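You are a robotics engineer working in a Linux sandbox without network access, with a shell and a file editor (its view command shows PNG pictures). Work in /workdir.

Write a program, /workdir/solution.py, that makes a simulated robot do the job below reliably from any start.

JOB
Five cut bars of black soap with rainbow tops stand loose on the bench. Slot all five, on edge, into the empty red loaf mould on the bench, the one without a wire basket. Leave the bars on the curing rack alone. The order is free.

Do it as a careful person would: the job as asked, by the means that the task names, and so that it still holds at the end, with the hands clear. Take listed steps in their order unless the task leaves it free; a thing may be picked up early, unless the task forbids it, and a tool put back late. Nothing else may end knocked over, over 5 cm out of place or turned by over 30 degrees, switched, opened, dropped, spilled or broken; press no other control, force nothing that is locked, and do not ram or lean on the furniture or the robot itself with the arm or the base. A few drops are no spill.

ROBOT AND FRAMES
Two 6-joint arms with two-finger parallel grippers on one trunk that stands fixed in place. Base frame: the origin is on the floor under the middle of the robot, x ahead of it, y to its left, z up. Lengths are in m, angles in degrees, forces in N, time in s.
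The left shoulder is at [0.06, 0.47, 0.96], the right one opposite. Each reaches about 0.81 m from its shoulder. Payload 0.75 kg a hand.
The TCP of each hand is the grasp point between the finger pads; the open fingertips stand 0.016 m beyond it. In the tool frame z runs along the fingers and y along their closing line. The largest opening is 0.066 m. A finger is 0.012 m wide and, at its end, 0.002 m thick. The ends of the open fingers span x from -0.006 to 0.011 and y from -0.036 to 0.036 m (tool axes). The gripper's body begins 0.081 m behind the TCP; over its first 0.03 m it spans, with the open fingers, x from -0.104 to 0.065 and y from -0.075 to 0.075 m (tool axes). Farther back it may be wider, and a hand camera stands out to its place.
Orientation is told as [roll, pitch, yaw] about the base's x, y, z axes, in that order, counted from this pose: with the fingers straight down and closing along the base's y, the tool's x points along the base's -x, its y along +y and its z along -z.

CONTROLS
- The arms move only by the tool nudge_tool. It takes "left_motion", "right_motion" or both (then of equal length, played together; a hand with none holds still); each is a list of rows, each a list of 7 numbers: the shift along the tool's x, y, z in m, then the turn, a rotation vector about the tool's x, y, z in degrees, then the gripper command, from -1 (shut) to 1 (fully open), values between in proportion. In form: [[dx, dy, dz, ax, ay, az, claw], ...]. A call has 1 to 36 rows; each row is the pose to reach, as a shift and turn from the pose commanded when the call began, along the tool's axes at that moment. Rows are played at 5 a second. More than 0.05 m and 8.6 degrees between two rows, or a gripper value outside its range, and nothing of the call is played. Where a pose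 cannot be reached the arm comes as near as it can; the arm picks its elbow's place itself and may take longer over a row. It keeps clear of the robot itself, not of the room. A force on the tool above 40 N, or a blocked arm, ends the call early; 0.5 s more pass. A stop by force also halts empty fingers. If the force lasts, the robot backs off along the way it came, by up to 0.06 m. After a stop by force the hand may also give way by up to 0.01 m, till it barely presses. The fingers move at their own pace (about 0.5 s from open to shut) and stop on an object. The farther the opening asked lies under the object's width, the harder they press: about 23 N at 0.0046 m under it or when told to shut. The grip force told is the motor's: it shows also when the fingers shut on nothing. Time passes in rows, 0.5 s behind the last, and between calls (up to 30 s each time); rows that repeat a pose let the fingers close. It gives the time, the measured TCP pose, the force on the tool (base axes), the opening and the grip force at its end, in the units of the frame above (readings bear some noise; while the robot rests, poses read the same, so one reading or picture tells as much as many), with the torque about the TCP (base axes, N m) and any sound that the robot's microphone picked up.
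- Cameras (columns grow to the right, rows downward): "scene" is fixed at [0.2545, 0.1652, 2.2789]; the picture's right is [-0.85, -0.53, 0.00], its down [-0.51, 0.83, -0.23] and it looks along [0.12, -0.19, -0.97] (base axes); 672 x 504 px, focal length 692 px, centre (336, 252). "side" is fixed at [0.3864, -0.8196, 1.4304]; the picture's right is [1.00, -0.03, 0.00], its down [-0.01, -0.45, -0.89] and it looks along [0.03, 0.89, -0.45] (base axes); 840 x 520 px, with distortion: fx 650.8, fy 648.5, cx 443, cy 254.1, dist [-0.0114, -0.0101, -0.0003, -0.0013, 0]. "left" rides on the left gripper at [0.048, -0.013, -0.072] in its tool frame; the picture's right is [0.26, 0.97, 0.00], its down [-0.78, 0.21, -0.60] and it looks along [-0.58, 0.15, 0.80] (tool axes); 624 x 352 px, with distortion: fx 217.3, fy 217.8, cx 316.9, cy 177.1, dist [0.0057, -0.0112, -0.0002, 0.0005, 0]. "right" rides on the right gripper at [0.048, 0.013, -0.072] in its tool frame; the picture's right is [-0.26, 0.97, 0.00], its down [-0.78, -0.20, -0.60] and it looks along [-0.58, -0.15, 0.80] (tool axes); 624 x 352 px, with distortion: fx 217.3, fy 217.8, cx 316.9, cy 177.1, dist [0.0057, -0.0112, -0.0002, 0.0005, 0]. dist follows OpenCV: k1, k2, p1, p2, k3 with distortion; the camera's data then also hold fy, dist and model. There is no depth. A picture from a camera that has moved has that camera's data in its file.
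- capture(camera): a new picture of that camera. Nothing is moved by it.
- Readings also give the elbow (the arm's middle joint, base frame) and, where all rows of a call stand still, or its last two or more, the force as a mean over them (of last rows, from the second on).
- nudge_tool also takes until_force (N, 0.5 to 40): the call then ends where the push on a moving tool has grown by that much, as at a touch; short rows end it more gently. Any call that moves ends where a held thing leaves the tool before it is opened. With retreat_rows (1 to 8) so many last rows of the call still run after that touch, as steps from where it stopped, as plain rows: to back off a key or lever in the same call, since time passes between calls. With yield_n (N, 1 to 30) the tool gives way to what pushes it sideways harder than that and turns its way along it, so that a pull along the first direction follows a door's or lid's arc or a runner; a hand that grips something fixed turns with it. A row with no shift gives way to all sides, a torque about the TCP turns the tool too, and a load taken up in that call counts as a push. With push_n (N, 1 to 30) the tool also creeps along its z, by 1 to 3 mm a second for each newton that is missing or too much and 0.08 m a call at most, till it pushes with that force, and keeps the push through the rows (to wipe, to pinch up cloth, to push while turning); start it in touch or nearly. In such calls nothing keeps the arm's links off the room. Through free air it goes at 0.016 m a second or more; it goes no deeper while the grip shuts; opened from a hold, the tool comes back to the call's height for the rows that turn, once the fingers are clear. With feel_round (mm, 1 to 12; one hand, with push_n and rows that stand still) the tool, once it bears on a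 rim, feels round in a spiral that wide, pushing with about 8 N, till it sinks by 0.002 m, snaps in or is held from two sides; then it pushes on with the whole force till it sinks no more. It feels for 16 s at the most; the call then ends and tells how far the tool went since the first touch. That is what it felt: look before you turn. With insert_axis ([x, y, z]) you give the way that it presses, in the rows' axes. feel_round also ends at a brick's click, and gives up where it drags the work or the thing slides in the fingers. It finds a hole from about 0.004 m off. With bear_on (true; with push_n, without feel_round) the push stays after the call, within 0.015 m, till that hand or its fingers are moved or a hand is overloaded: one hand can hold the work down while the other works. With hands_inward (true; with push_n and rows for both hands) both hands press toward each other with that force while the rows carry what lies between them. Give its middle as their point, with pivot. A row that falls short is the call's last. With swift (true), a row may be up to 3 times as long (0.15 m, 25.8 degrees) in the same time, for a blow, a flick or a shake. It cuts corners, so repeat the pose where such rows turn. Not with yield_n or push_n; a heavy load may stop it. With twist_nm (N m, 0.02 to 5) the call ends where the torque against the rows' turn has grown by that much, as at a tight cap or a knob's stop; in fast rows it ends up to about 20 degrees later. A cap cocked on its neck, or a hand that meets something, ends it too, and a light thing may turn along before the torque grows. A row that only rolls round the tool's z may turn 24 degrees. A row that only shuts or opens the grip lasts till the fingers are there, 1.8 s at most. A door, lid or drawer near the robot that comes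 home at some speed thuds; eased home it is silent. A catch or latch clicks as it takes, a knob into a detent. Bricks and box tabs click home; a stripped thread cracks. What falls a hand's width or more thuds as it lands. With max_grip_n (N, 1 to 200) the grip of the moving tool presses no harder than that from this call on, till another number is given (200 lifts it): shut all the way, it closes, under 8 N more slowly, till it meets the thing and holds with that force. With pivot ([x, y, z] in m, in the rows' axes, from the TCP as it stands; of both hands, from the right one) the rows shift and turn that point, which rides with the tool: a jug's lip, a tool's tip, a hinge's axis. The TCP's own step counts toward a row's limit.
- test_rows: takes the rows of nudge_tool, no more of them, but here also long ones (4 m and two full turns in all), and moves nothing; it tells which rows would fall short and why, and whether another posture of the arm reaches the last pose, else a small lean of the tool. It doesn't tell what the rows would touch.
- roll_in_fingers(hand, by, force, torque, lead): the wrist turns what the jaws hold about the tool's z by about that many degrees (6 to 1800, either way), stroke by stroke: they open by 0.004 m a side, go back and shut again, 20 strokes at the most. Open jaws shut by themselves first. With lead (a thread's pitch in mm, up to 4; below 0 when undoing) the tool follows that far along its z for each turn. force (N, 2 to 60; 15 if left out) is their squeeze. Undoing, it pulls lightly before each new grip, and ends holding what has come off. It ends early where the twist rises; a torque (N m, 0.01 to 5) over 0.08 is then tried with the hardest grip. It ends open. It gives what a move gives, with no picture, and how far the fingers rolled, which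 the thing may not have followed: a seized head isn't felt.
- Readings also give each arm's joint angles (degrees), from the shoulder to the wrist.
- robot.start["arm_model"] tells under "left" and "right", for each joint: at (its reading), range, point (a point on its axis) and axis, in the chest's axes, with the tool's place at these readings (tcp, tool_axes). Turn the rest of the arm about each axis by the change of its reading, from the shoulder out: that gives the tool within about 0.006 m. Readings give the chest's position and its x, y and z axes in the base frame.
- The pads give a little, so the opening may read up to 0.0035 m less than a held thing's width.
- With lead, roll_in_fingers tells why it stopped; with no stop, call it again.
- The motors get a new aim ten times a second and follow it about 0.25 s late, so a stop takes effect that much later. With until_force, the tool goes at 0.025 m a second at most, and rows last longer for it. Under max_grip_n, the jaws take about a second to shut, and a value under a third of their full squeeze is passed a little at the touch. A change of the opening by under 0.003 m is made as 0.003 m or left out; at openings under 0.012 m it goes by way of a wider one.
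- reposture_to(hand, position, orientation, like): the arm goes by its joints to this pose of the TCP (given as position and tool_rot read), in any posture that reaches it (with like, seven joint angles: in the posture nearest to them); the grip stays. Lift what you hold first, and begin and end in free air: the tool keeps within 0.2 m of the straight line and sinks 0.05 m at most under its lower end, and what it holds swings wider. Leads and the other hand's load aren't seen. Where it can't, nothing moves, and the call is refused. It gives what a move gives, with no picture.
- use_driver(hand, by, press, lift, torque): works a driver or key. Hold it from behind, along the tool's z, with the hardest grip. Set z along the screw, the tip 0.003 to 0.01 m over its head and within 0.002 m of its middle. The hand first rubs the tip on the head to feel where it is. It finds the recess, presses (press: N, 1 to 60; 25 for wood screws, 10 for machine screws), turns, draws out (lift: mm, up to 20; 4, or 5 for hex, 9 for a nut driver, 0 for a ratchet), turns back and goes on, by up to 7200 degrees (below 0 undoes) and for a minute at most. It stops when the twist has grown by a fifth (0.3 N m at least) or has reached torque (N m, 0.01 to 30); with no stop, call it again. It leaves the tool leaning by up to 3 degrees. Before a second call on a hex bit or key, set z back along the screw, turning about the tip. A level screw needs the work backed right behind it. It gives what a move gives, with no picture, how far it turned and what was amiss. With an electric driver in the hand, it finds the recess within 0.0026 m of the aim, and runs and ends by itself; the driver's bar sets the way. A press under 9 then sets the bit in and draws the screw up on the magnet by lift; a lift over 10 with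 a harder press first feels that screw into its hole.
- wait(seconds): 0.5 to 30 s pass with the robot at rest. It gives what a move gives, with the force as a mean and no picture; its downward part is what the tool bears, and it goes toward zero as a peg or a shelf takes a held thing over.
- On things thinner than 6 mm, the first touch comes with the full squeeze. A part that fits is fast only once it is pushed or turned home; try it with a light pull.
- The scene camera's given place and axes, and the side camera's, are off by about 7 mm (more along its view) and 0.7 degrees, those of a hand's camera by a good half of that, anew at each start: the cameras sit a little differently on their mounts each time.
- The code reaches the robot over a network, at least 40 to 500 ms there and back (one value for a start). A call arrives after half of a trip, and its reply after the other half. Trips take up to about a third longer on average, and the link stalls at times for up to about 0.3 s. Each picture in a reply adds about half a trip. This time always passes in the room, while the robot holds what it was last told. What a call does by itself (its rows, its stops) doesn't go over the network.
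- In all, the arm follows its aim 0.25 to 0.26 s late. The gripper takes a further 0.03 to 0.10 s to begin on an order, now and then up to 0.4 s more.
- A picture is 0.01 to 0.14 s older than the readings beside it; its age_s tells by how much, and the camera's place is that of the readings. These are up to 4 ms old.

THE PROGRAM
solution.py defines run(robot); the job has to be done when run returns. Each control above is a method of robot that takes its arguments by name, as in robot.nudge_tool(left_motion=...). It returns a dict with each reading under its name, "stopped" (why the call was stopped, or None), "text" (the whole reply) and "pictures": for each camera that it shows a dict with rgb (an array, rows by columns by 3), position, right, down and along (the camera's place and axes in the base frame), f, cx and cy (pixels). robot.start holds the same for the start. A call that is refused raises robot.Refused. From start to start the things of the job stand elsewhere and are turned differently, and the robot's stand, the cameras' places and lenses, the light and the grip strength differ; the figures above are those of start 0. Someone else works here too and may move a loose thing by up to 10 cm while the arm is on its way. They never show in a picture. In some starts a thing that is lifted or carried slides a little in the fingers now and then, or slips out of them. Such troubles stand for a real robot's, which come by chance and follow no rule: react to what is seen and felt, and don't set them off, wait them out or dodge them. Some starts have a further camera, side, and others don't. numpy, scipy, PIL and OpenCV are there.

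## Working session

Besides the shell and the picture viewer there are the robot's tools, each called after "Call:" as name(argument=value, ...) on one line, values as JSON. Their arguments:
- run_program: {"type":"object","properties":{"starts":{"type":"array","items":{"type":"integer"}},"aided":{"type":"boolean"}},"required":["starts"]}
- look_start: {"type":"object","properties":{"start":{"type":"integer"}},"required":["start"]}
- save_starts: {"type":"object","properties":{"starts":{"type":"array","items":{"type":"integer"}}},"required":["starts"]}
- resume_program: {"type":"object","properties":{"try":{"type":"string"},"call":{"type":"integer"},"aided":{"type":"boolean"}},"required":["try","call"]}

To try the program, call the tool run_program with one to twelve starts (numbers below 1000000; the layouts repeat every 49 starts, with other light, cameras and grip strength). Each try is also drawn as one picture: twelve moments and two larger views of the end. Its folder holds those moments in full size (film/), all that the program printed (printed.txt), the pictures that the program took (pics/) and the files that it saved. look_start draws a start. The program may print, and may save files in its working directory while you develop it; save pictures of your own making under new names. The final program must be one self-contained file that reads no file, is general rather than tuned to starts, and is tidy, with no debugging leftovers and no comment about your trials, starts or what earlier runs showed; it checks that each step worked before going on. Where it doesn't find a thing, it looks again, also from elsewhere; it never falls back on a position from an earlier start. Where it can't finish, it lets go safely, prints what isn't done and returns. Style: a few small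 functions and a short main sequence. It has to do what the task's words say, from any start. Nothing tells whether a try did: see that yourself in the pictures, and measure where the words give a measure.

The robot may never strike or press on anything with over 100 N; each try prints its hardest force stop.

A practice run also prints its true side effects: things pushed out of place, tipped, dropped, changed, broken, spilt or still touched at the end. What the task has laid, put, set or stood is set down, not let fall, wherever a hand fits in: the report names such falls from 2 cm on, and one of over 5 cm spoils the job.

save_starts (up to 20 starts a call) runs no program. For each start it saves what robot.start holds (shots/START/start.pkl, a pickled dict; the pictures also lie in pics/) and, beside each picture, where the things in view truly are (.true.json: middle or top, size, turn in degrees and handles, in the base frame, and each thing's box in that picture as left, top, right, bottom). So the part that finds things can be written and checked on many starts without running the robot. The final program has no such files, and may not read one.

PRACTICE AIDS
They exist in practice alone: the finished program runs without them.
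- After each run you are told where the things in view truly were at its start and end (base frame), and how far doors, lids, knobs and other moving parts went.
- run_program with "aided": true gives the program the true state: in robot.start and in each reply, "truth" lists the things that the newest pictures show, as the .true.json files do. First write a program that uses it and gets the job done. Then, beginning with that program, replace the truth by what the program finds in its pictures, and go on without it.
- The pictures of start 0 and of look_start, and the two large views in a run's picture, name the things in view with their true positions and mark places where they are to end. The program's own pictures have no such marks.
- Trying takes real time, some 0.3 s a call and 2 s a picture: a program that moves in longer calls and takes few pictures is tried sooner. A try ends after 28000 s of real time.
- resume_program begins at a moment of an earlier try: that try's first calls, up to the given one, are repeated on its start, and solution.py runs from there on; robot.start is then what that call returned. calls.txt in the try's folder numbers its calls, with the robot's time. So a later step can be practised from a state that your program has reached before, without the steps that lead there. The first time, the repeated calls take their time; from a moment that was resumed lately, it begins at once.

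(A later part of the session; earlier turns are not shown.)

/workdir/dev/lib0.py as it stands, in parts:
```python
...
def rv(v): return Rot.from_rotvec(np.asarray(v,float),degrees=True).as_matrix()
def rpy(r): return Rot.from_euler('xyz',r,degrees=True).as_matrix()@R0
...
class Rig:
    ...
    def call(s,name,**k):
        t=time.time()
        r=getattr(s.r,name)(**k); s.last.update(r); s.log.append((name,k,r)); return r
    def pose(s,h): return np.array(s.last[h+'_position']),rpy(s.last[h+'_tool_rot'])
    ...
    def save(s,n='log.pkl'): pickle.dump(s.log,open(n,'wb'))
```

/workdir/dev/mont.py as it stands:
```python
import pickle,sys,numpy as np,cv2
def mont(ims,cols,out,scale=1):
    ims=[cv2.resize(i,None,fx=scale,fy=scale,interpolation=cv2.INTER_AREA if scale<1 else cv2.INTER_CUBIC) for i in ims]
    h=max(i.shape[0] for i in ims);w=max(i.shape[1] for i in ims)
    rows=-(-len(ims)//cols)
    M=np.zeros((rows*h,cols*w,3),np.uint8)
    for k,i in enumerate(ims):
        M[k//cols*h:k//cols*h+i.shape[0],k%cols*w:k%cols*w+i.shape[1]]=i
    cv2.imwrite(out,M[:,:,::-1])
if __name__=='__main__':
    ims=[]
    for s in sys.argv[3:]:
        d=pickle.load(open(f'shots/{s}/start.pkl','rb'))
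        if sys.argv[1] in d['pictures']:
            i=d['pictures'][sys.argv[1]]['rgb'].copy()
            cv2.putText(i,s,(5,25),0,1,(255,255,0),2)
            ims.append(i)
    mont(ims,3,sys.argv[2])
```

```bash
cd /workdir; cat >> dev/lib0.py <<'E'
SH={'left':np.array([.06,.47,.96]),'right':np.array([.06,-.47,.96])}
L1,L2,L3=0.3059,0.300,0.1997
Z=np.array([0,0,1.])
def unit(v): return np.asarray(v,float)/np.linalg.norm(v)
def ik(h,p,R):
    w=np.asarray(p)-L3*R[:,2]-SH[h]; d=np.linalg.norm(w)
    if d>L1+L2-1e-4: raise ValueError('reach %.3f'%d)
    psi=np.arctan2(w[1],w[0]); a=np.arctan2(np.hypot(w[0],w[1]),w[2])
    up=a-np.arccos((L1**2+d*d-L2**2)/(2*L1*d)); fo=a+np.arccos((L2**2+d*d-L1**2)/(2*L2*d))
    F=Rot.from_euler('ZY',[psi,fo]).as_matrix()
    e=Rot.from_matrix(F.T@R).as_euler('ZYZ')
    return np.degrees([psi,up,fo-up,*e])
def fk(h,q):
    A=Rot.from_euler('ZY',[q[0],q[1]],degrees=True).as_matrix(); F=Rot.from_euler('ZY',[q[0],q[1]+q[2]],degrees=True).as_matrix()
    R=F@Rot.from_euler('ZYZ',q[3:],degrees=True).as_matrix()
    return SH[h]+L1*A[:,2]+L2*F[:,2]+L3*R[:,2],R
def tool(u,th,camup=True):
    "u: horizontal direction toward which the wrist leans"
    t=np.radians(th); z=-(np.cos(t)*Z+np.sin(t)*u); x=(-u*np.cos(t)+Z*np.sin(t))*(1 if camup else -1)
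    return np.column_stack([x,np.cross(z,x),z])
def things(r,name): return [t for t in r['truth'] if t['name']==name]
class Rig2(Rig):
    def play(s,h,poses,claw=None,hold=1,quiet=False,**k):
        if claw is not None: s.claw[h]=claw
        poses=list(poses)+[poses[-1]]*hold
        while poses:
            part,poses=poses[:22],poses[22:]
            p0,Ra=s.cmd[h]
            rows=[[float(x) for x in (*(Ra.T@(p-p0)),*Rot.from_matrix(Ra.T@R).as_rotvec(degrees=True),s.claw[h])] for p,R in part]
            r=s.call('nudge_tool',**{h+'_motion':rows},**k)
            s.cmd[h]=part[-1]
            if r['stopped']: s.cmd[h]=s.pose(h); break
        dq=ik(h,*s.pose(h))-ik(h,*s.cmd[h])
        if not quiet: print('%5.1f'%r['clock'],h[0],'p',r[h+'_position'],'err',np.round((s.pose(h)[0]-s.cmd[h][0])*1e3,1),'dq',np.round(dq,1),'F',r[h+'_contact_force'],'gap',r[h+'_finger_gap'],r[h+'_finger_force'],r['stopped'] or '',[l for l in r['text'].split('\n') if not l.startswith(('left','right','chest','clock'))] or '')
        return r
    def jmove(s,h,p,R,**k):
        q0=ik(h,*s.cmd[h]); q1=ik(h,p,R)
        n=2
        while True:
            P=[fk(h,q0+(q1-q0)*i/n) for i in range(n+1)]
            if all(np.linalg.norm(a[0]-b[0])<0.035 and np.degrees(Rot.from_matrix(a[1].T@b[1]).magnitude())<7.8 for a,b in zip(P,P[1:])): break
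            n+=1
        return s.play(h,P[1:],**k)
    def lmove(s,h,p,R=None,step=0.02,astep=5,**k):
        p0,Ra=s.cmd[h]; R=Ra if R is None else R; p=np.asarray(p,float)
        w=Rot.from_matrix(Ra.T@R).as_rotvec(degrees=True)
        n=int(max(1,np.ceil(np.linalg.norm(p-p0)/step),np.ceil(np.linalg.norm(w)/astep)))
        return s.play(h,[(p0+(p-p0)*i/n,Ra@rv(w*i/n)) for i in range(1,n+1)],**k)
    def snap(s,cam):
        r=s.call('capture',camera=cam); r['state']=dict((k,v) for k,v in s.last.items() if k.startswith(('left','right'))); return r
E
cat > dev/e2.py <<'E'
def run(robot):
    g=Rig2(robot)
    try:
        m=things(robot.start,'empty loaf mould')[0]; c=np.array(m['centre'])
        g.jmove('left',[0.25,0.45,1.15],rpy([0,0,0]))
        h='right'; u=np.array([0,-1.,0])
        g.jmove(h,[0.3,-0.2,1.12],tool(u,0))
        for th,dy,z in ((30,-0.0,1.13),(30,-0.04,1.16),(30,0.0,1.06),(15,-0.02,1.08),(45,0,1.1)):
            g.jmove(h,[c[0],c[1]+dy,z],tool(u,th)); g.snap(h); g.snap('side')
        b=min(things(robot.start,'bar of rainbow soap'),key=lambda t:t['centre'][1]); p=np.array(b['centre']); y=np.radians(b['yaw'])
        v=np.array([np.cos(y),np.sin(y),0]); v*=np.sign(v@(SH[h]-p))
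        R=tool(v,25); print(ik(h,p,R))
        g.jmove(h,[p[0],p[1],1.12],R); g.snap(h)
        g.lmove(h,[p[0],p[1],1.05]); g.snap(h)
        g.lmove(h,[p[0],p[1],1.0]); g.snap(h); g.snap('side')
        g.lmove(h,[p[0],p[1],0.958]); g.snap(h); g.snap('side')
        g.lmove(h,[p[0],p[1],0.958],claw=-1,hold=4); g.snap(h); g.snap('side')
        g.lmove(h,[p[0],p[1],1.1]); r=g.snap(h); g.snap('side'); print(things(r,'bar of rainbow soap'))
        g.jmove(h,[c[0],c[1],1.1],tool(u,25)); g.snap(h)
        g.lmove(h,[c[0],c[1],1.07]); r=g.snap(h); g.snap('side'); print(things(r,'bar of rainbow soap'))
        g.lmove(h,[c[0],c[1],1.07],tool(u,15)); r=g.snap(h); print(things(r,'bar of rainbow soap'))
    finally: g.save()
E
cat dev/lib0.py dev/e2.py > solution.py
```

```text
(no output)
```

Call:
run_program(starts=[22], aided=true)

```text
start 22: the program ran to its end; ended at 64 s after 42 calls; force stops 0; side effects: rainbow bar is still touched; picture: runs/005_start22/film.png
truly, at the start (base frame, m): bar of rainbow soap middle [0.341, 0.165, 0.936], turned -17.0 degrees; spare mould top [0.329, -0.012, 0.906], turned -180.0 degrees; bar of rainbow soap middle [0.288, -0.218, 0.936], turned -65.0 degrees; bar of rainbow soap middle [0.477, 0.128, 0.936], turned 166.0 degrees; bar of rainbow soap middle [0.315, -0.112, 0.936], turned -19.0 degrees; bar of rainbow soap middle [0.427, -0.262, 0.936], turned 26.0 degrees; empty loaf mould middle [0.329, -0.012, 0.947], turned -180.0 degrees; pink spatula spoon middle [0.562, 0.258, 0.904], turned -47.0 degrees; cup of green batter middle [0.67, -0.325, 0.95], turned -80.0 degrees
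truly, at the end (base frame, m): bar of rainbow soap middle [0.341, 0.165, 0.936], turned -17.0 degrees; spare mould top [0.329, -0.012, 0.906], turned -180.0 degrees; bar of rainbow soap middle [0.288, -0.218, 0.936], turned -65.0 degrees; bar of rainbow soap middle [0.477, 0.128, 0.936], turned 166.0 degrees; bar of rainbow soap middle [0.315, -0.112, 0.936], turned -19.0 degrees; bar of rainbow soap middle [0.332, -0.02, 1.038], turned 87.0 degrees; empty loaf mould middle [0.329, -0.012, 0.947], turned -180.0 degrees; pink spatula spoon middle [0.562, 0.258, 0.904], turned -47.0 degrees; key of the stick blender middle [0.545, 0.71, 1.208], slid to -0.0 (shut 0.0, open 0.003); wire basket middle [0.714, 0.002, 0.957], turned -79.0 degrees; rainbow soap loaf middle [0.715, -0.001, 0.952]; loaf mould middle [0.715, 0.0, 0.953], turned -79.0 degrees; kitchen scale tare button middle [0.574, 0.37, 0.919], slid to -0.0 (shut 0.0, open 0.002); stick blender middle [0.57, 0.71, 1.07], turned -90.0 degrees
truly, parts that move: key of the stick blender slides from 0 (shut) to 3 (open) mm: -0 at the start, -0 to -0 on the way, -0 at the end; kitchen scale tare button slides from 0 (shut) to 2 (open) mm: -0 at the start, -0 to -0 on the way, -0 at the end
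: 'bar of rainbow soap', 'centre': [0.288, -0.218, 0.936], 'size': [0.088, 0.026, 0.073], 'yaw': -65.0, 'tilt': 0, 'foot_top_z': [0.9, 0.972]}, {'name': 'bar of rainbow soap', 'centre': [0.477, 0.128, 0.936], 'size': [0.088, 0.026, 0.073], 'yaw': 166.0, 'tilt': 0, 'foot_top_z': [0.9, 0.972]}, {'name': 'bar of rainbow soap', 'centre': [0.315, -0.112, 0.936], 'size': [0.088, 0.026, 0.073], 'yaw': -19.0, 'tilt': 0, 'foot_top_z': [0.9, 0.972]}, {'name': 'bar of rainbow soap', 'centre': [0.426, -0.263, 1.059], 'size': [0.088, 0.026, 0.073], 'yaw': 25.0, 'tilt': 5, 'foot_top_z': [1.02, 1.098]}]
 58.6 r p [0.3287, -0.015, 1.0991] err [-0.3 -3.  -0.9] dq [-0.  -0.4  0.7 -0.4  0.  -0.3] F [-9.0, -13.8, -9.7] gap 0.0253 32.7  
 60.7 r p [0.3303, -0.0117, 1.0616] err [ 1.3  0.3 -8.4] dq [ 0.   0.8  0.1 -0.3  0.1  0.2] F [8.9, 13.8, 6.6] gap 0.0253 33.4  
[{'name': 'bar of rainbow soap', 'centre': [0.341, 0.165, 0.936], 'size': [0.088, 0.026, 0.073], 'yaw': -17.0, 'tilt': 0, 'foot_top_z': [0.9, 0.972]}, {'name': 'bar of rainbow soap', 'centre': [0.288, -0.218, 0.936], 'size': [0.088, 0.026, 0.073], 'yaw': -65.0, 'tilt': 0, 'foot_top_z': [0.9, 0.972]}, {'name': 'bar of rainbow soap', 'centre': [0.477, 0.128, 0.936], 'size': [0.088, 0.026, 0.073], 'yaw': 166.0, 'tilt': 0, 'foot_top_z': [0.9, 0.972]}, {'name': 'bar of rainbow soap', 'centre': [0.315, -0.112, 0.936], 'size': [0.088, 0.026, 0.073], 'yaw': -19.0, 'tilt': 0, 'foot_top_z': [0.9, 0.972]}, {'name': 'bar of rainbow soap', 'centre': [0.332, -0.013, 1.028], 'size': [0.088, 0.026, 0.073], 'yaw': 88.0, 'tilt': 6, 'foot_top_z': [0.988, 1.069]}]
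 63.4 r p [0.3292, -0.0153, 1.0692] err [ 0.2 -3.3 -0.8] dq [-0.2 -1.   1.8 -0.  -1.  -0.1] F [-14.0, -22.3, -14.0] gap 0.0253 32.5  
[{'name': 'bar of rainbow soap', 'centre': [0.341, 0.165, 0.936], 'size': [0.088, 0.026, 0.073], 'yaw': -17.0, 'tilt': 0, 'foot_top_z': [0.9, 0.972]}, {'name': 'bar of rainbow soap', 'centre': [0.288, -0.218, 0.936], 'size': [0.088, 0.026, 0.073], 'yaw': -65.0, 'tilt': 0, 'foot_top_z': [0.9, 0.972]}, {'name': 'bar of rainbow soap', 'centre': [0.477, 0.128, 0.936], 'size': [0.088, 0.026, 0.073], 'yaw': 166.0, 'tilt': 0, 'foot_top_z': [0.9, 0.972]}, {'name': 'bar of rainbow soap', 'centre': [0.315, -0.112, 0.936], 'size': [0.088, 0.026, 0.073], 'yaw': -19.0, 'tilt': 0, 'foot_top_z': [0.9, 0.972]}, {'name': 'bar of rainbow soap', 'centre': [0.332, -0.02, 1.038], 'size': [0.088, 0.026, 0.073], 'yaw': 87.0, 'tilt': 14, 'foot_top_z': [0.992, 1.085]}]
```

```bash
cd /workdir; grep -v '^\[{' runs/005_start22/printed.txt | cut -c1-250; ls runs/005_start22/pics/*.png; python3 - <<'E'
import cv2,numpy as np,sys,glob
sys.path.insert(0,'dev')
from mont import mont
ims=[cv2.imread(f)[:,:,::-1] for f in sorted(glob.glob('runs/005_start22/pics/*_right.png'))[1:]]
mont(ims,3,'/tmp/z.png',1)
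ims=[cv2.imread(f)[:,:,::-1] for f in sorted(glob.glob('runs/005_start22/pics/*_side.png'))[1:]]
mont(ims,3,'/tmp/z2.png',0.8)
E
```

```text
  3.8 l p [0.2518, 0.4505, 1.1477] err [ 1.8  0.5 -2.3] dq [ 1.   0.4  0.2 -0.8 -0.2  0.5] F [8.7, -2.1, 8.8] gap 0.066 0.1  
  7.2 r p [0.3026, -0.1964, 1.1138] err [ 2.6  3.6 -6.2] dq [ 0.   1.2 -0.3  0.  -0.1 -0.3] F [10.9, 14.4, 9.7] gap 0.066 0.1  
  9.5 r p [0.3271, -0.0159, 1.1309] err [-1.9 -3.9  0.9] dq [ 0.1 -0.7  0.6 -0.5  0.4 -0. ] F [-12.4, -18.5, -11.4] gap 0.066 0.1  
 12.2 r p [0.3332, -0.0466, 1.1471] err [  4.2   5.4 -12.9] dq [ 0.2  1.8 -0.5 -0.3  0.   0.2] F [14.4, 19.4, 10.4] gap 0.066 0.1  
 15.3 r p [0.3311, -0.0138, 1.0654] err [ 2.1 -1.8  5.4] dq [-0.2 -0.3 -0.5 -0.2  0.4  0. ] F [2.1, 2.9, 6.8] gap 0.066 0.1  
 17.9 r p [0.3294, -0.0342, 1.0801] err [ 0.4 -2.2  0.1] dq [-0.2 -0.8  1.2  0.1 -0.8 -0.4] F [-13.7, -20.9, -11.5] gap 0.066 0.0  
 21.2 r p [0.3308, -0.0088, 1.0856] err [  1.8   3.2 -14.4] dq [ 0.1  1.7 -0.2 -0.2  0.2  0.2] F [12.8, 16.9, 5.7] gap 0.066 0.1  
[  30.42770995   13.69660416  104.16721729   -3.09044002   37.24187544
 -173.52457049]
 32.6 r p [0.4306, -0.2589, 1.1134] err [ 3.6  3.1 -6.6] dq [ 0.   1.2 -0.3  0.2 -0.2  0.2] F [15.0, 10.0, 6.1] gap 0.066 0.1  
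 35.0 r p [0.4274, -0.2605, 1.0443] err [ 0.4  1.5 -5.7] dq [ 0.1  0.8 -0.   0.1  0.   0. ] F [13.5, 7.3, 5.6] gap 0.066 0.0  
 37.3 r p [0.427, -0.2609, 1.0073] err [0.  1.1 7.3] dq [ 0.  -0.7 -0.3  0.2  0.1 -0.1] F [1.7, 1.2, 6.8] gap 0.066 0.1  
 40.1 r p [0.4273, -0.2604, 0.9645] err [0.3 1.6 6.5] dq [ 0.1 -0.6 -0.4  0.4  0.3 -0.2] F [1.4, 2.0, 6.7] gap 0.066 0.0  
 43.6 r p [0.4275, -0.2607, 0.9639] err [0.5 1.3 5.9] dq [ 0.1 -0.6 -0.2  0.2  0.  -0.1] F [-1.2, -1.3, 3.2] gap 0.0253 32.8  
 47.5 r p [0.4281, -0.2622, 1.0846] err [  1.1  -0.2 -15.4] dq [-0.2  1.5  0.7  0.3  0.2 -0.2] F [0.5, 0.8, -10.5] gap 0.0253 32.8  
 58.6 r p [0.3287, -0.015, 1.0991] err [-0.3 -3.  -0.9] dq [-0.  -0.4  0.7 -0.4  0.  -0.3] F [-9.0, -13.8, -9.7] gap 0.0253 32.7  
 60.7 r p [0.3303, -0.0117, 1.0616] err [ 1.3  0.3 -8.4] dq [ 0.   0.8  0.1 -0.3  0.1  0.2] F [8.9, 13.8, 6.6] gap 0.0253 33.4  
 63.4 r p [0.3292, -0.0153, 1.0692] err [ 0.2 -3.3 -0.8] dq [-0.2 -1.   1.8 -0.  -1.  -0.1] F [-14.0, -22.3, -14.0] gap 0.0253 32.5  
runs/005_start22/pics/000_left.png
runs/005_start22/pics/000_right.png
runs/005_start22/pics/000_scene.png
runs/005_start22/pics/000_side.png
runs/005_start22/pics/005_right.png
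runs/005_start22/pics/006_side.png
runs/005_start22/pics/008_right.png
runs/005_start22/pics/010_side.png
runs/005_start22/pics/012_right.png
runs/005_start22/pics/013_side.png
runs/005_start22/pics/016_right.png
runs/005_start22/pics/017_side.png
runs/005_start22/pics/019_right.png
runs/005_start22/pics/020_side.png
runs/005_start22/pics/024_right.png
runs/005_start22/pics/027_right.png
runs/005_start22/pics/029_right.png
runs/005_start22/pics/030_side.png
runs/005_start22/pics/033_right.png
runs/005_start22/pics/034_side.png
runs/005_start22/pics/037_right.png
runs/005_start22/pics/038_side.png
runs/005_start22/pics/040_right.png
runs/005_start22/pics/041_side.png
runs/005_start22/pics/045_right.png
runs/005_start22/pics/048_right.png
runs/005_start22/pics/049_side.png
runs/005_start22/pics/051_right.png
```

View /tmp/z.png

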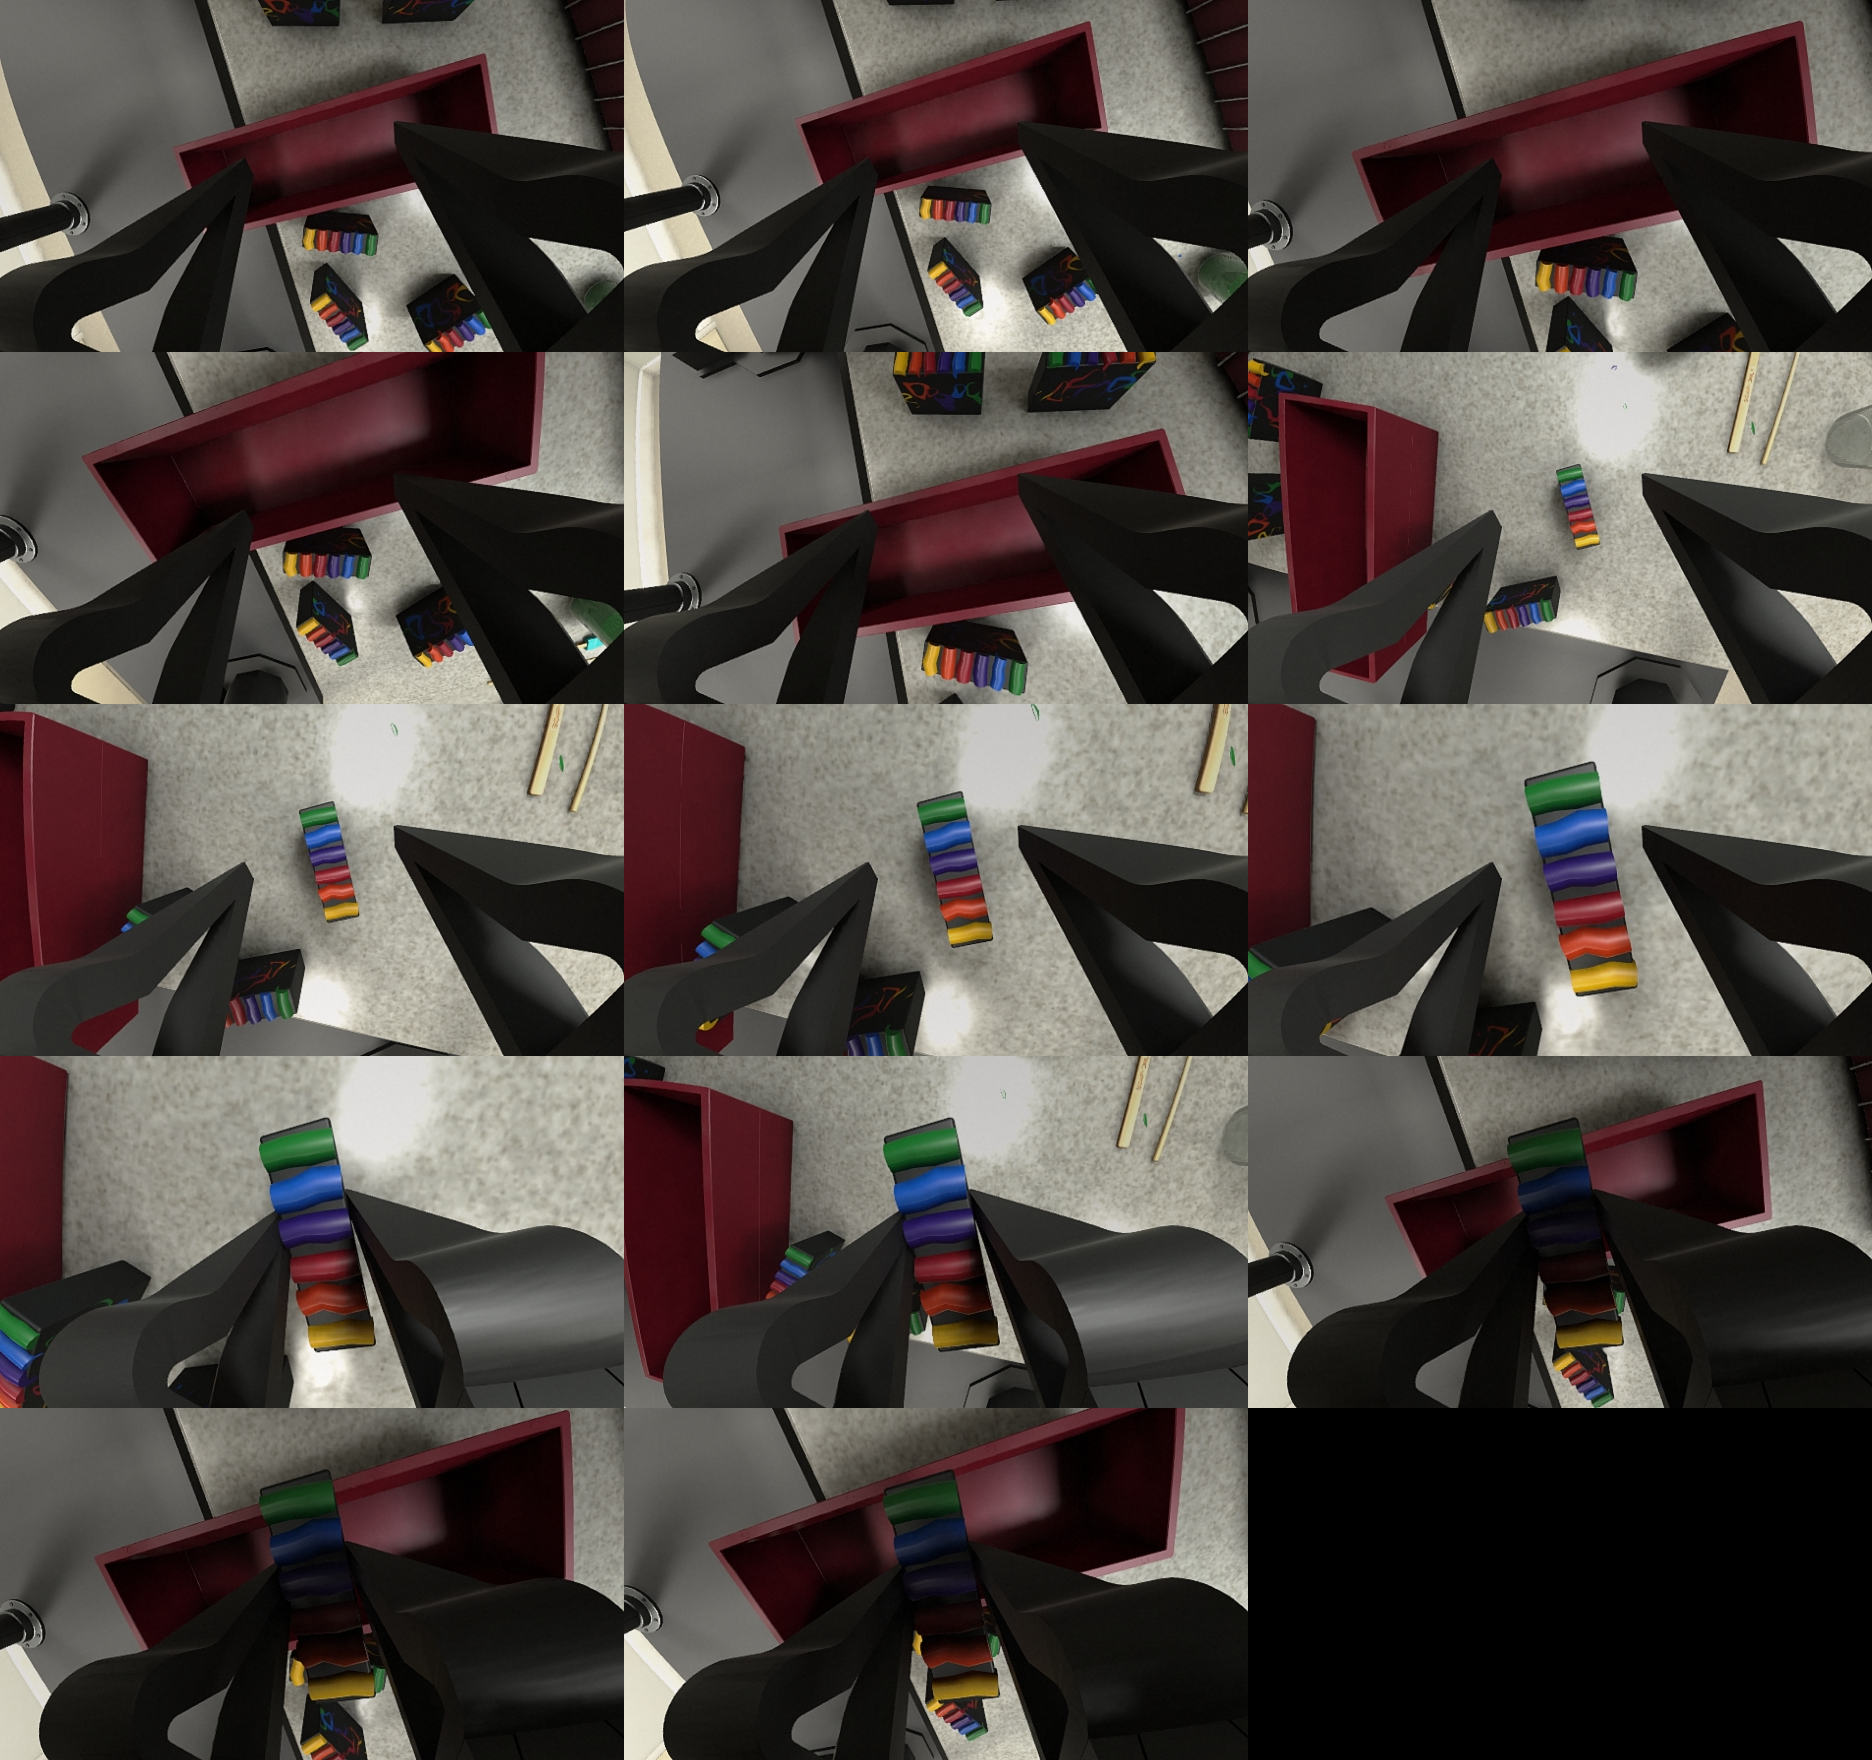

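View /tmp/z2.png

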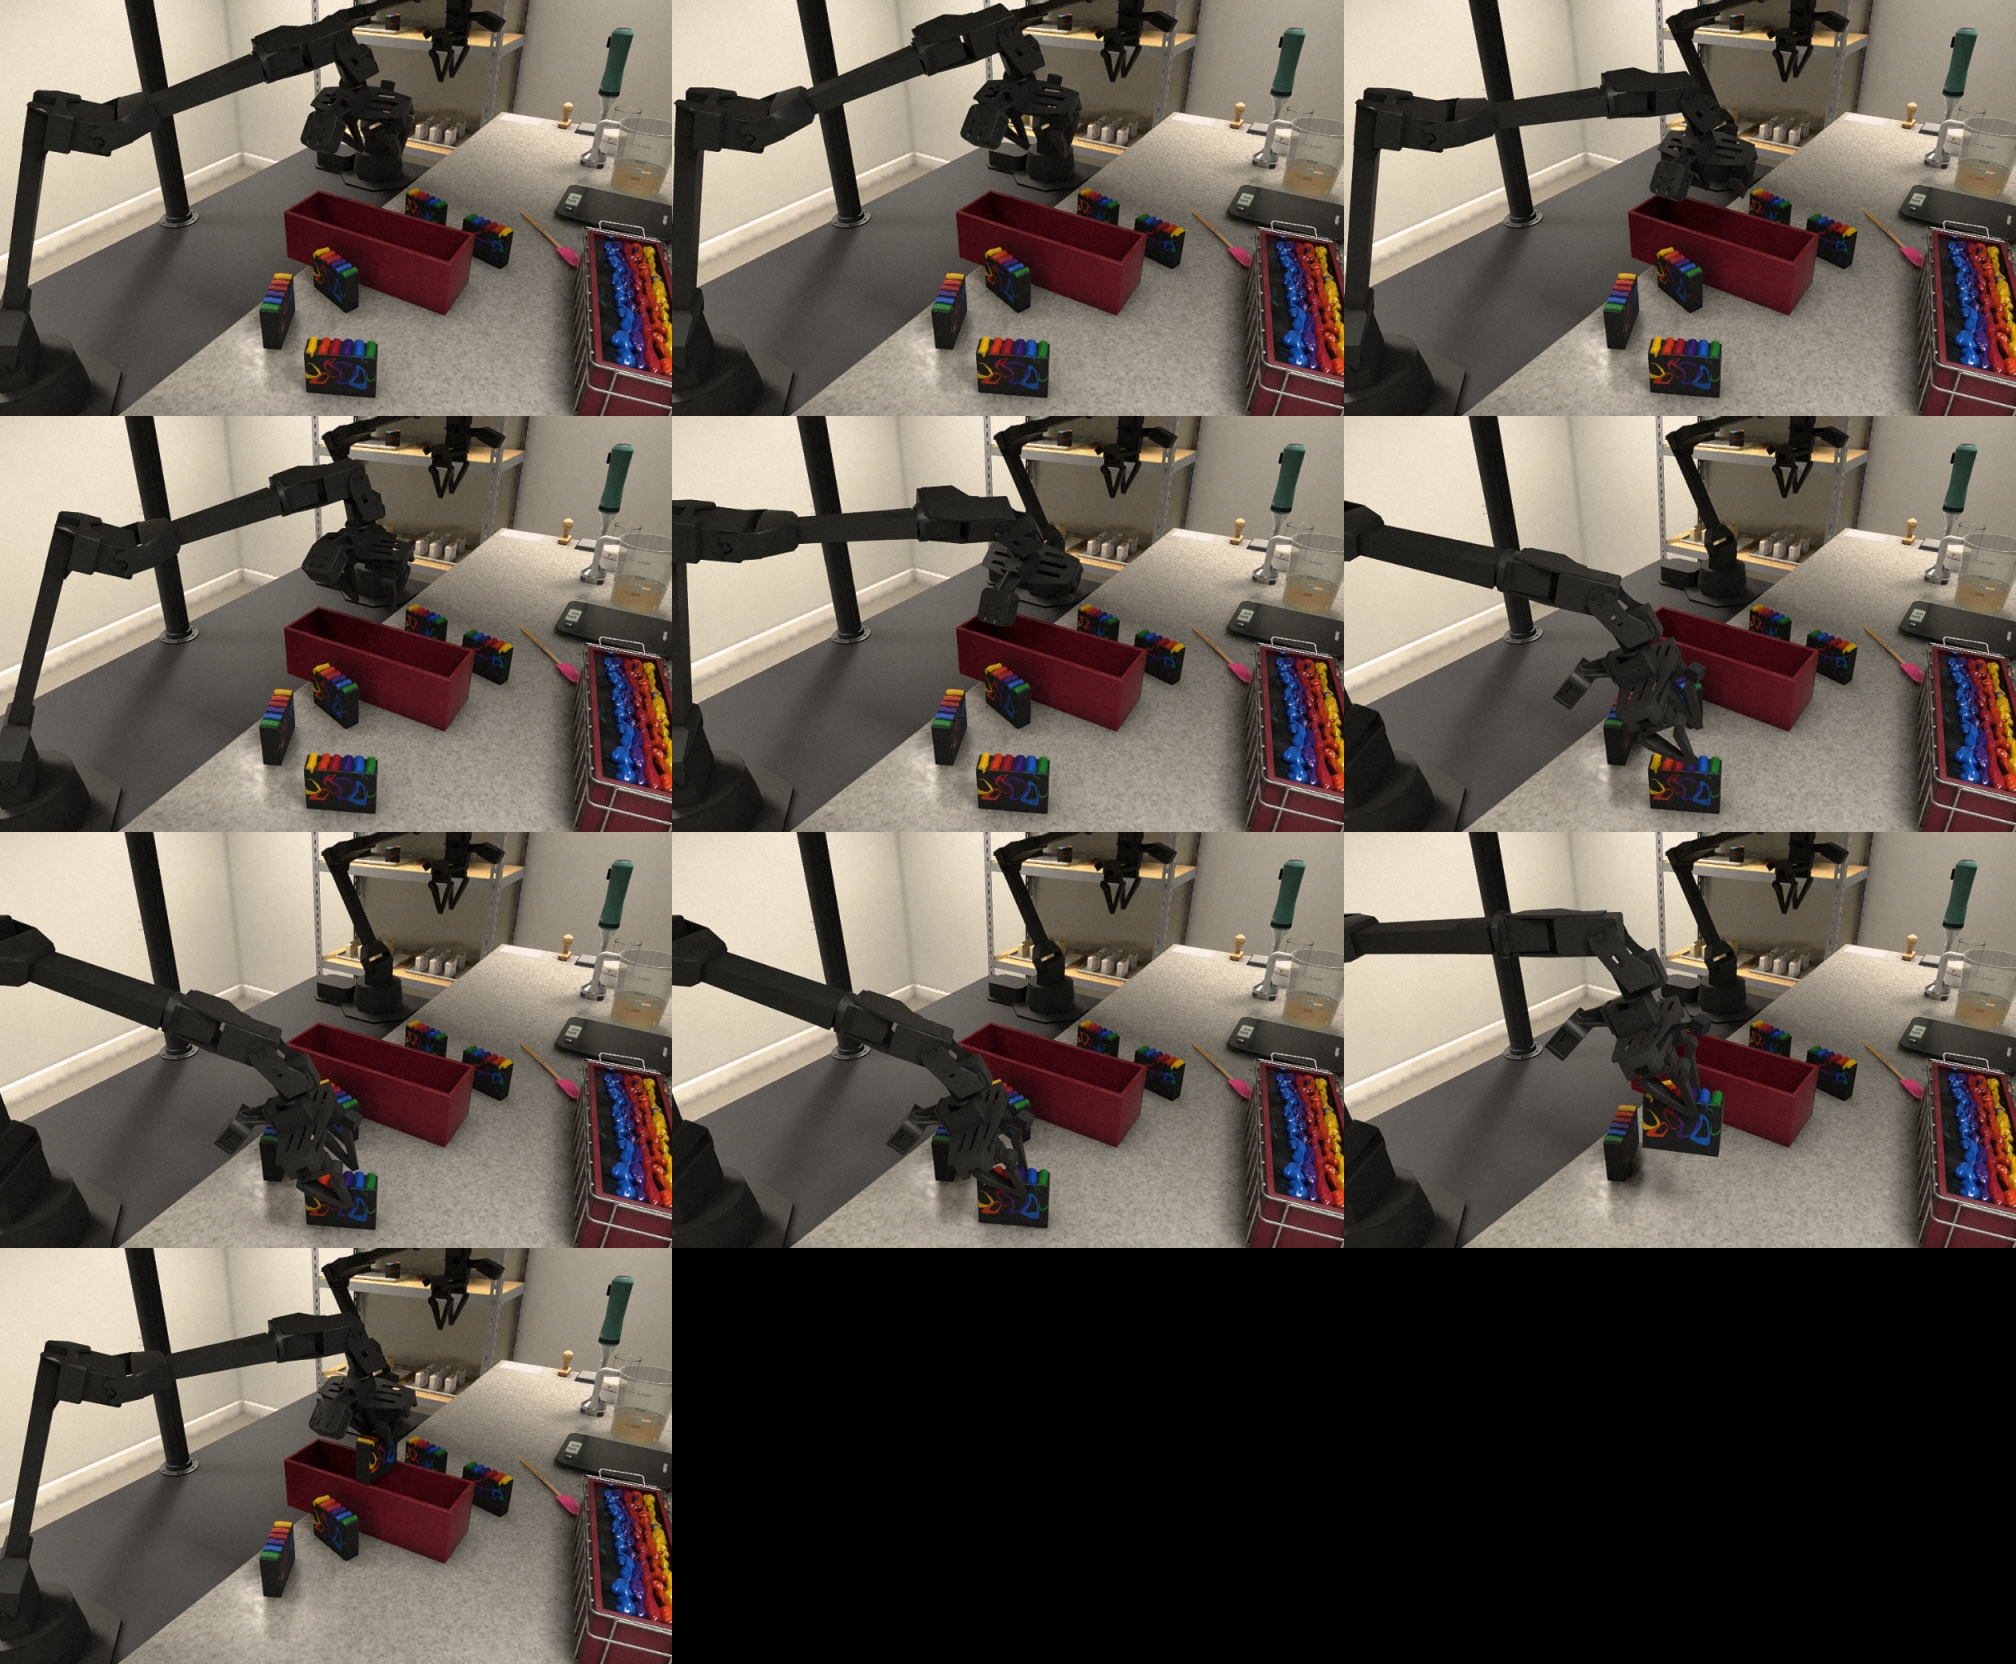

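```bash
cd /workdir; python3 - <<'E'
import cv2,numpy as np
a=cv2.imread('runs/005_start22/pics/016_right.png')
a=(255*(a/255.)**0.6).astype(np.uint8)
b=cv2.imread('runs/005_start22/pics/048_right.png')
b=(255*(b/255.)**0.6).astype(np.uint8)
cv2.imwrite('/tmp/z.png',np.vstack([cv2.resize(a[:240],None,fx=3,fy=3,interpolation=cv2.INTER_CUBIC),cv2.resize(b,None,fx=3,fy=3,interpolation=cv2.INTER_CUBIC)]))
E
```

```text
(no output)
```

View /tmp/z.png

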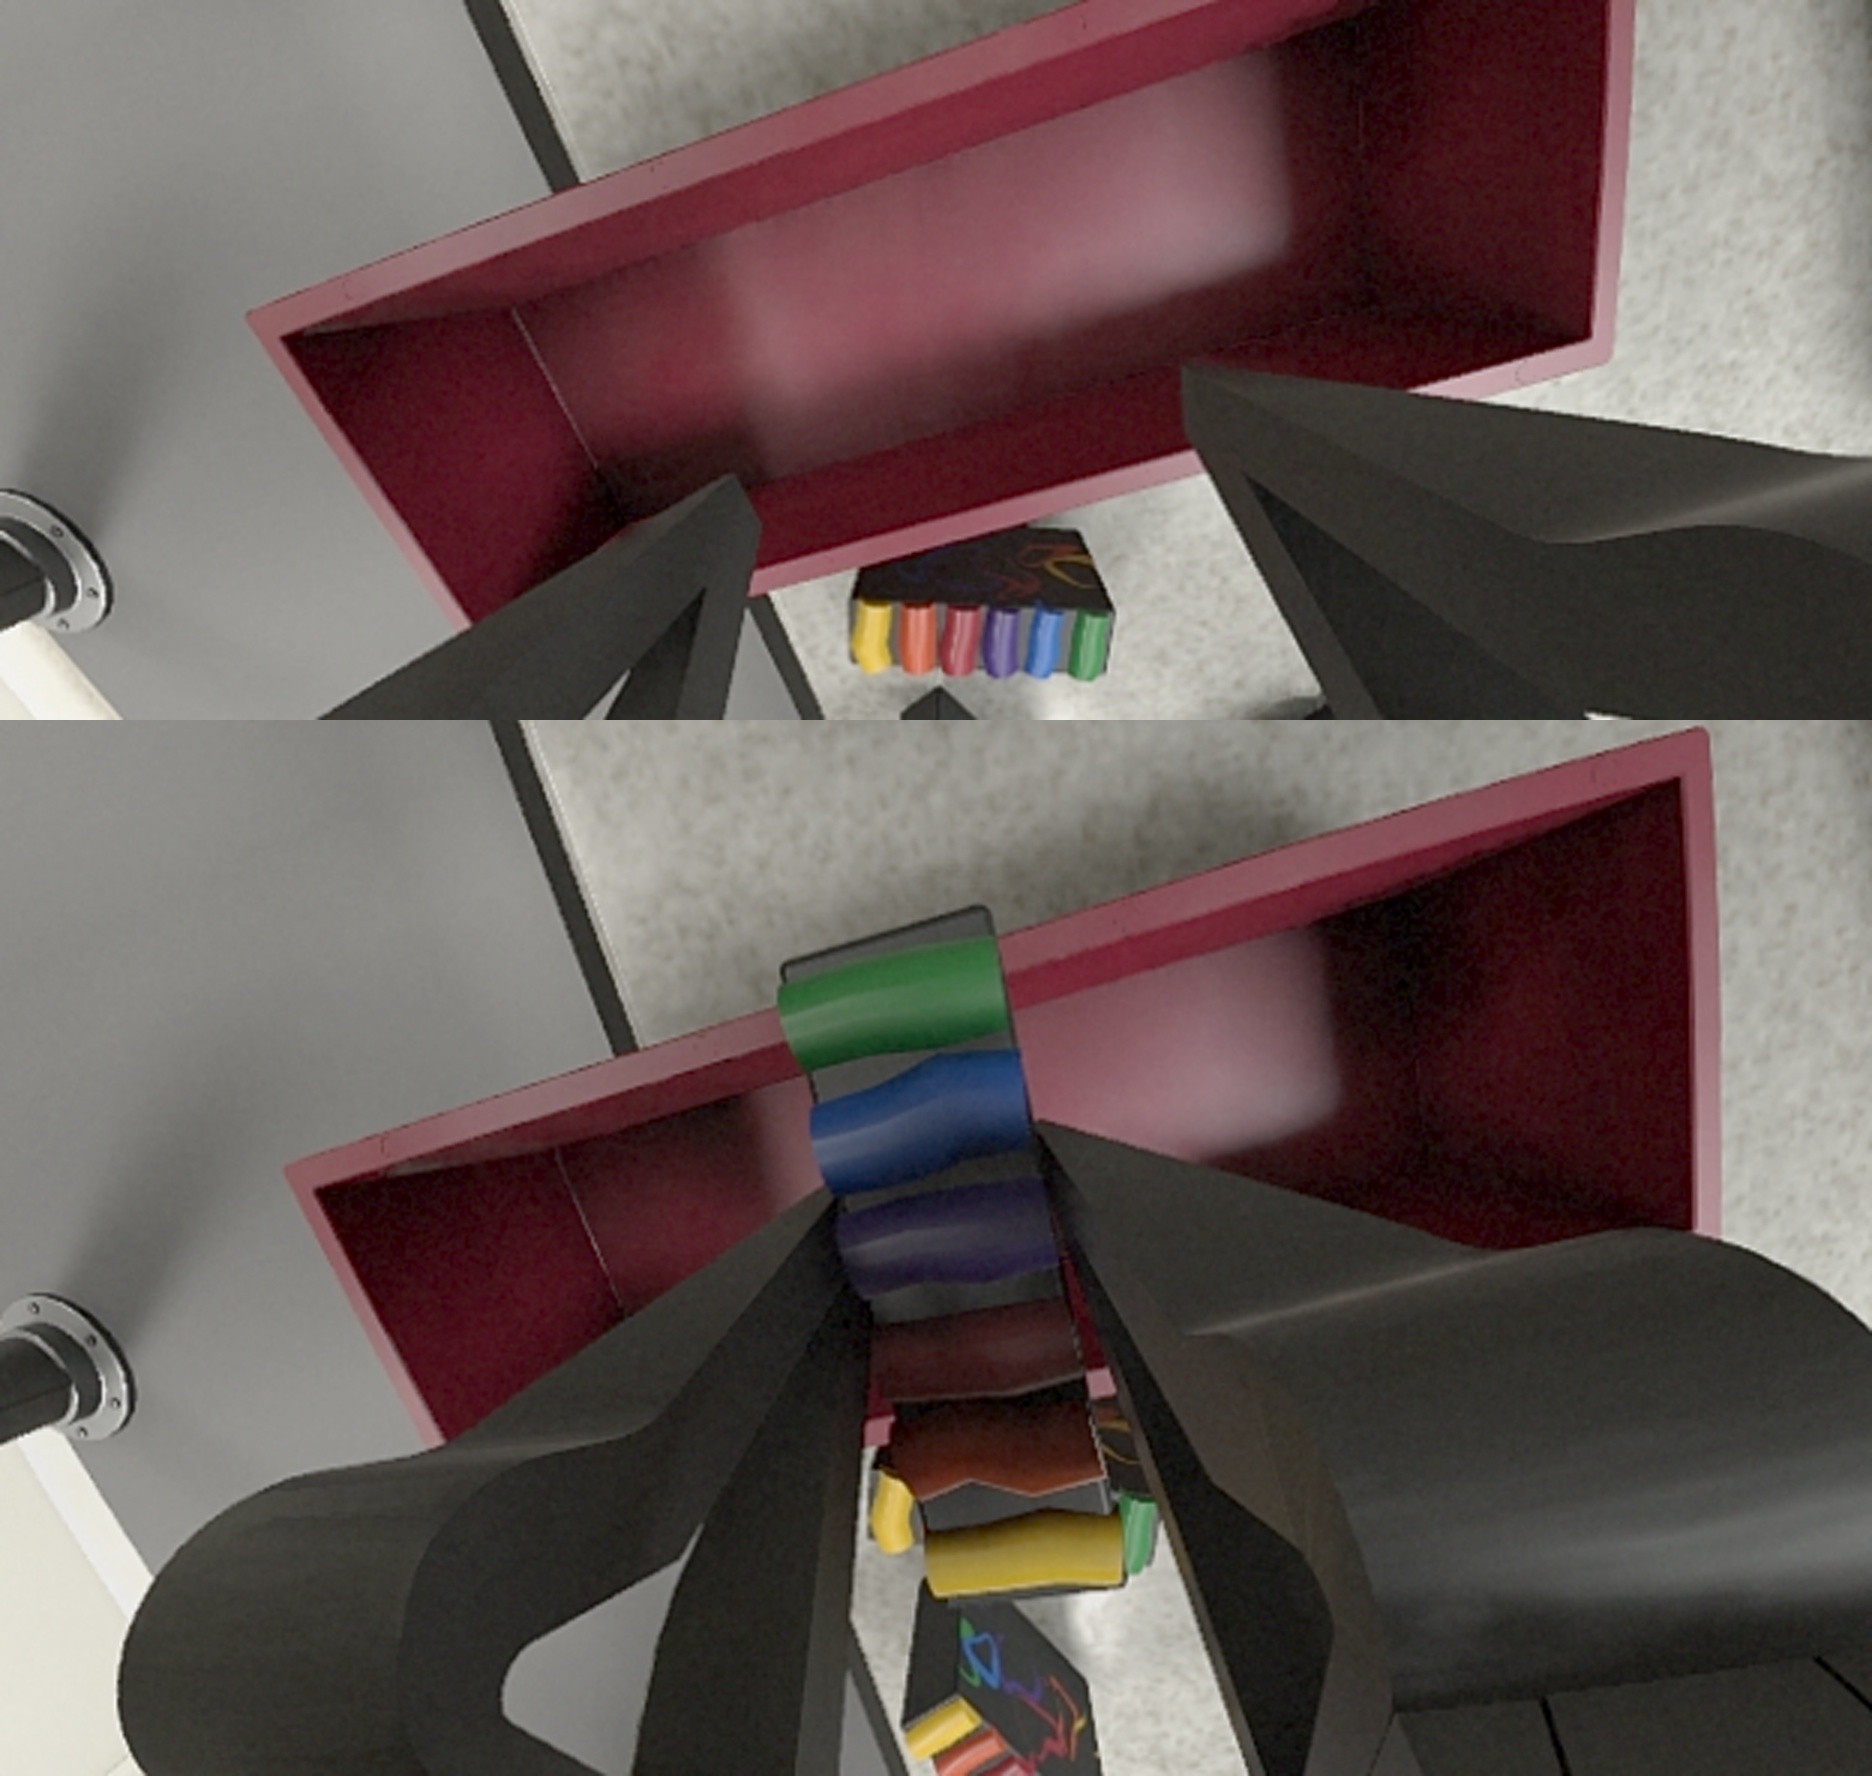

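```bash
cd /workdir; cat > dev/vis0.py <<'E'
import pickle,numpy as np,cv2
from scipy.optimize import least_squares
from scipy.ndimage import map_coordinates
from scipy.spatial.transform import Rotation as Rot
def camR(p): return np.array([p['right'],p['down'],p['along']])
def proj(p,Xc):
    x=Xc[...,0]/Xc[...,2];y=Xc[...,1]/Xc[...,2]
    k1,k2,p1,p2,k3=p.get('dist',np.zeros(5)); r=x*x+y*y; s=1+k1*r+k2*r*r+k3*r**3
    return np.stack([p['f']*(x*s+2*p1*x*y+p2*(r+2*x*x))+p['cx'],p.get('fy',p['f'])*(y*s+p1*(r+2*y*y)+2*p2*x*y)+p['cy']],-1)
def pics(run,cam):
    return [(r['pictures'][cam],r) for n,k,r in pickle.load(open(f'/workdir/runs/{run}/log.pkl','rb')) if cam in r.get('pictures',{})]
E
cat > dev/dims.py <<'E'
from vis0 import *
P=pics('005_start22','right')[1:6]
c=np.array([0.329,-0.012,0.995])
def edges(d):
    wi,li,wf,lf=d; E=[]
    for (l,w,z) in ((0.154,0.052,0),(li/2,wi/2,0),(lf/2,wf/2,-0.089)):
        C=np.array([[l,w,z],[-l,w,z],[-l,-w,z],[l,-w,z]])
        for i in range(4): E.append((C[i],C[(i+1)%4]))
    return E
T=np.linspace(0.04,0.96,40)
def pts(d): return np.array([[a+(b-a)*t for t in T] for a,b in edges(d)])
out=[]
for p,r in P:
    img=cv2.GaussianBlur((p['rgb']/255.)**0.6,(0,0),0.6)
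    red=(p['rgb'][...,0].astype(float)>1.35*p['rgb'][...,1]+3)
    def uv(x):
        X=pts(x[6:])@Rot.from_rotvec(x[3:6]).as_matrix().T+c+x[:3]
        return proj(p,(X-p['position'])@camR(p).T)-0.5
    x=np.r_[np.zeros(6),0.091,0.296,0.089,0.296]
    for it,(R,use) in enumerate([(22,4),(10,4),(4,4),(3,12),(2,12),(2,12)]):
        U=uv(x); t=np.gradient(U,axis=1); t/=np.linalg.norm(t,axis=-1,keepdims=True); n=np.stack([-t[...,1],t[...,0]],-1)
        s=np.arange(-R-1,R+1.01,0.25); Q=U[:,:,None]+n[:,:,None]*s[:,None]
        if use==4:
            pr=map_coordinates(cv2.GaussianBlur(red.astype(float),(0,0),1),[Q[...,1],Q[...,0]],order=1,mode='nearest')
            g=np.abs(np.gradient(pr,axis=-1)); thr=0.04
        else:
            pr=np.stack([map_coordinates(img[...,k],[Q[...,1],Q[...,0]],order=3,mode='nearest') for k in range(3)],-1)
            g=np.linalg.norm(np.gradient(pr,axis=-2),axis=-1); thr=0.006
        k=g.argmax(-1); ok=(g.max(-1)>thr)&(k>3)&(k<len(s)-4)&(U[...,0]>3)&(U[...,0]<620)&(U[...,1]>3)&(U[...,1]<348); ok[use:]=False
        M=U+n*s[k][...,None]
        def res(y):
            return np.r_[((uv(y)-M)*n).sum(-1)[ok],(y[6:]-x[6:])*(1e5 if use==4 else 1)]
        x=least_squares(res,x,loss='cauchy',f_scale=R/6,x_scale=0.01).x
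    e=res(x)[:-4]
    print(np.round(x[:3]*1e3,1),np.round(np.degrees(x[3:6]),2),np.round(x[6:]*1e3,2),np.median(abs(e)),ok.sum(1))
    v=cv2.resize((img*255).astype(np.uint8),None,fx=2,fy=2,interpolation=cv2.INTER_CUBIC)
    for q in uv(x).reshape(-1,2): cv2.circle(v,tuple(int(a) for a in (q+0.5)*2),1,(0,255,0),-1)
    out.append(v)
from mont import mont
mont(out[:4],2,'/tmp/z.png',0.8)
E
cd dev; python3 dims.py
```

```text
[-5.2 -4.5  9. ] [2.09 2.43 2.42] [ 89.31 296.85  88.91 297.98] 0.23263938829040376 [40 21 26 29 40 21 27 29 40 13 29 21]
[-6.3 -3.6 10.7] [2.49 2.49 2.6 ] [ 89.22 296.67  88.58 297.95] 0.2373309309701695 [40 29 25 40 40 32 24 40 35 26 28 27]
[-1.5 -6.4  9. ] [2.22 2.51 1.41] [ 89.43 297.29  88.97 298.07] 0.24033487353502445 [40 23 21 30 40 23 23 30 37 18 27 17]
[-5.1 -5.   8.6] [2.15 3.14 2.32] [ 89.55 297.05  88.86 298.45] 0.21304009864586174 [26 36 22 28 30 39 23 30 38 39 29 25]
[ 1.3 -6.3 10.1] [2.66 1.98 0.81] [ 89.51 297.11  88.83 297.09] 0.23873607722736623 [40 18 22 20 40 18 25 19 27  2 28  3]
```

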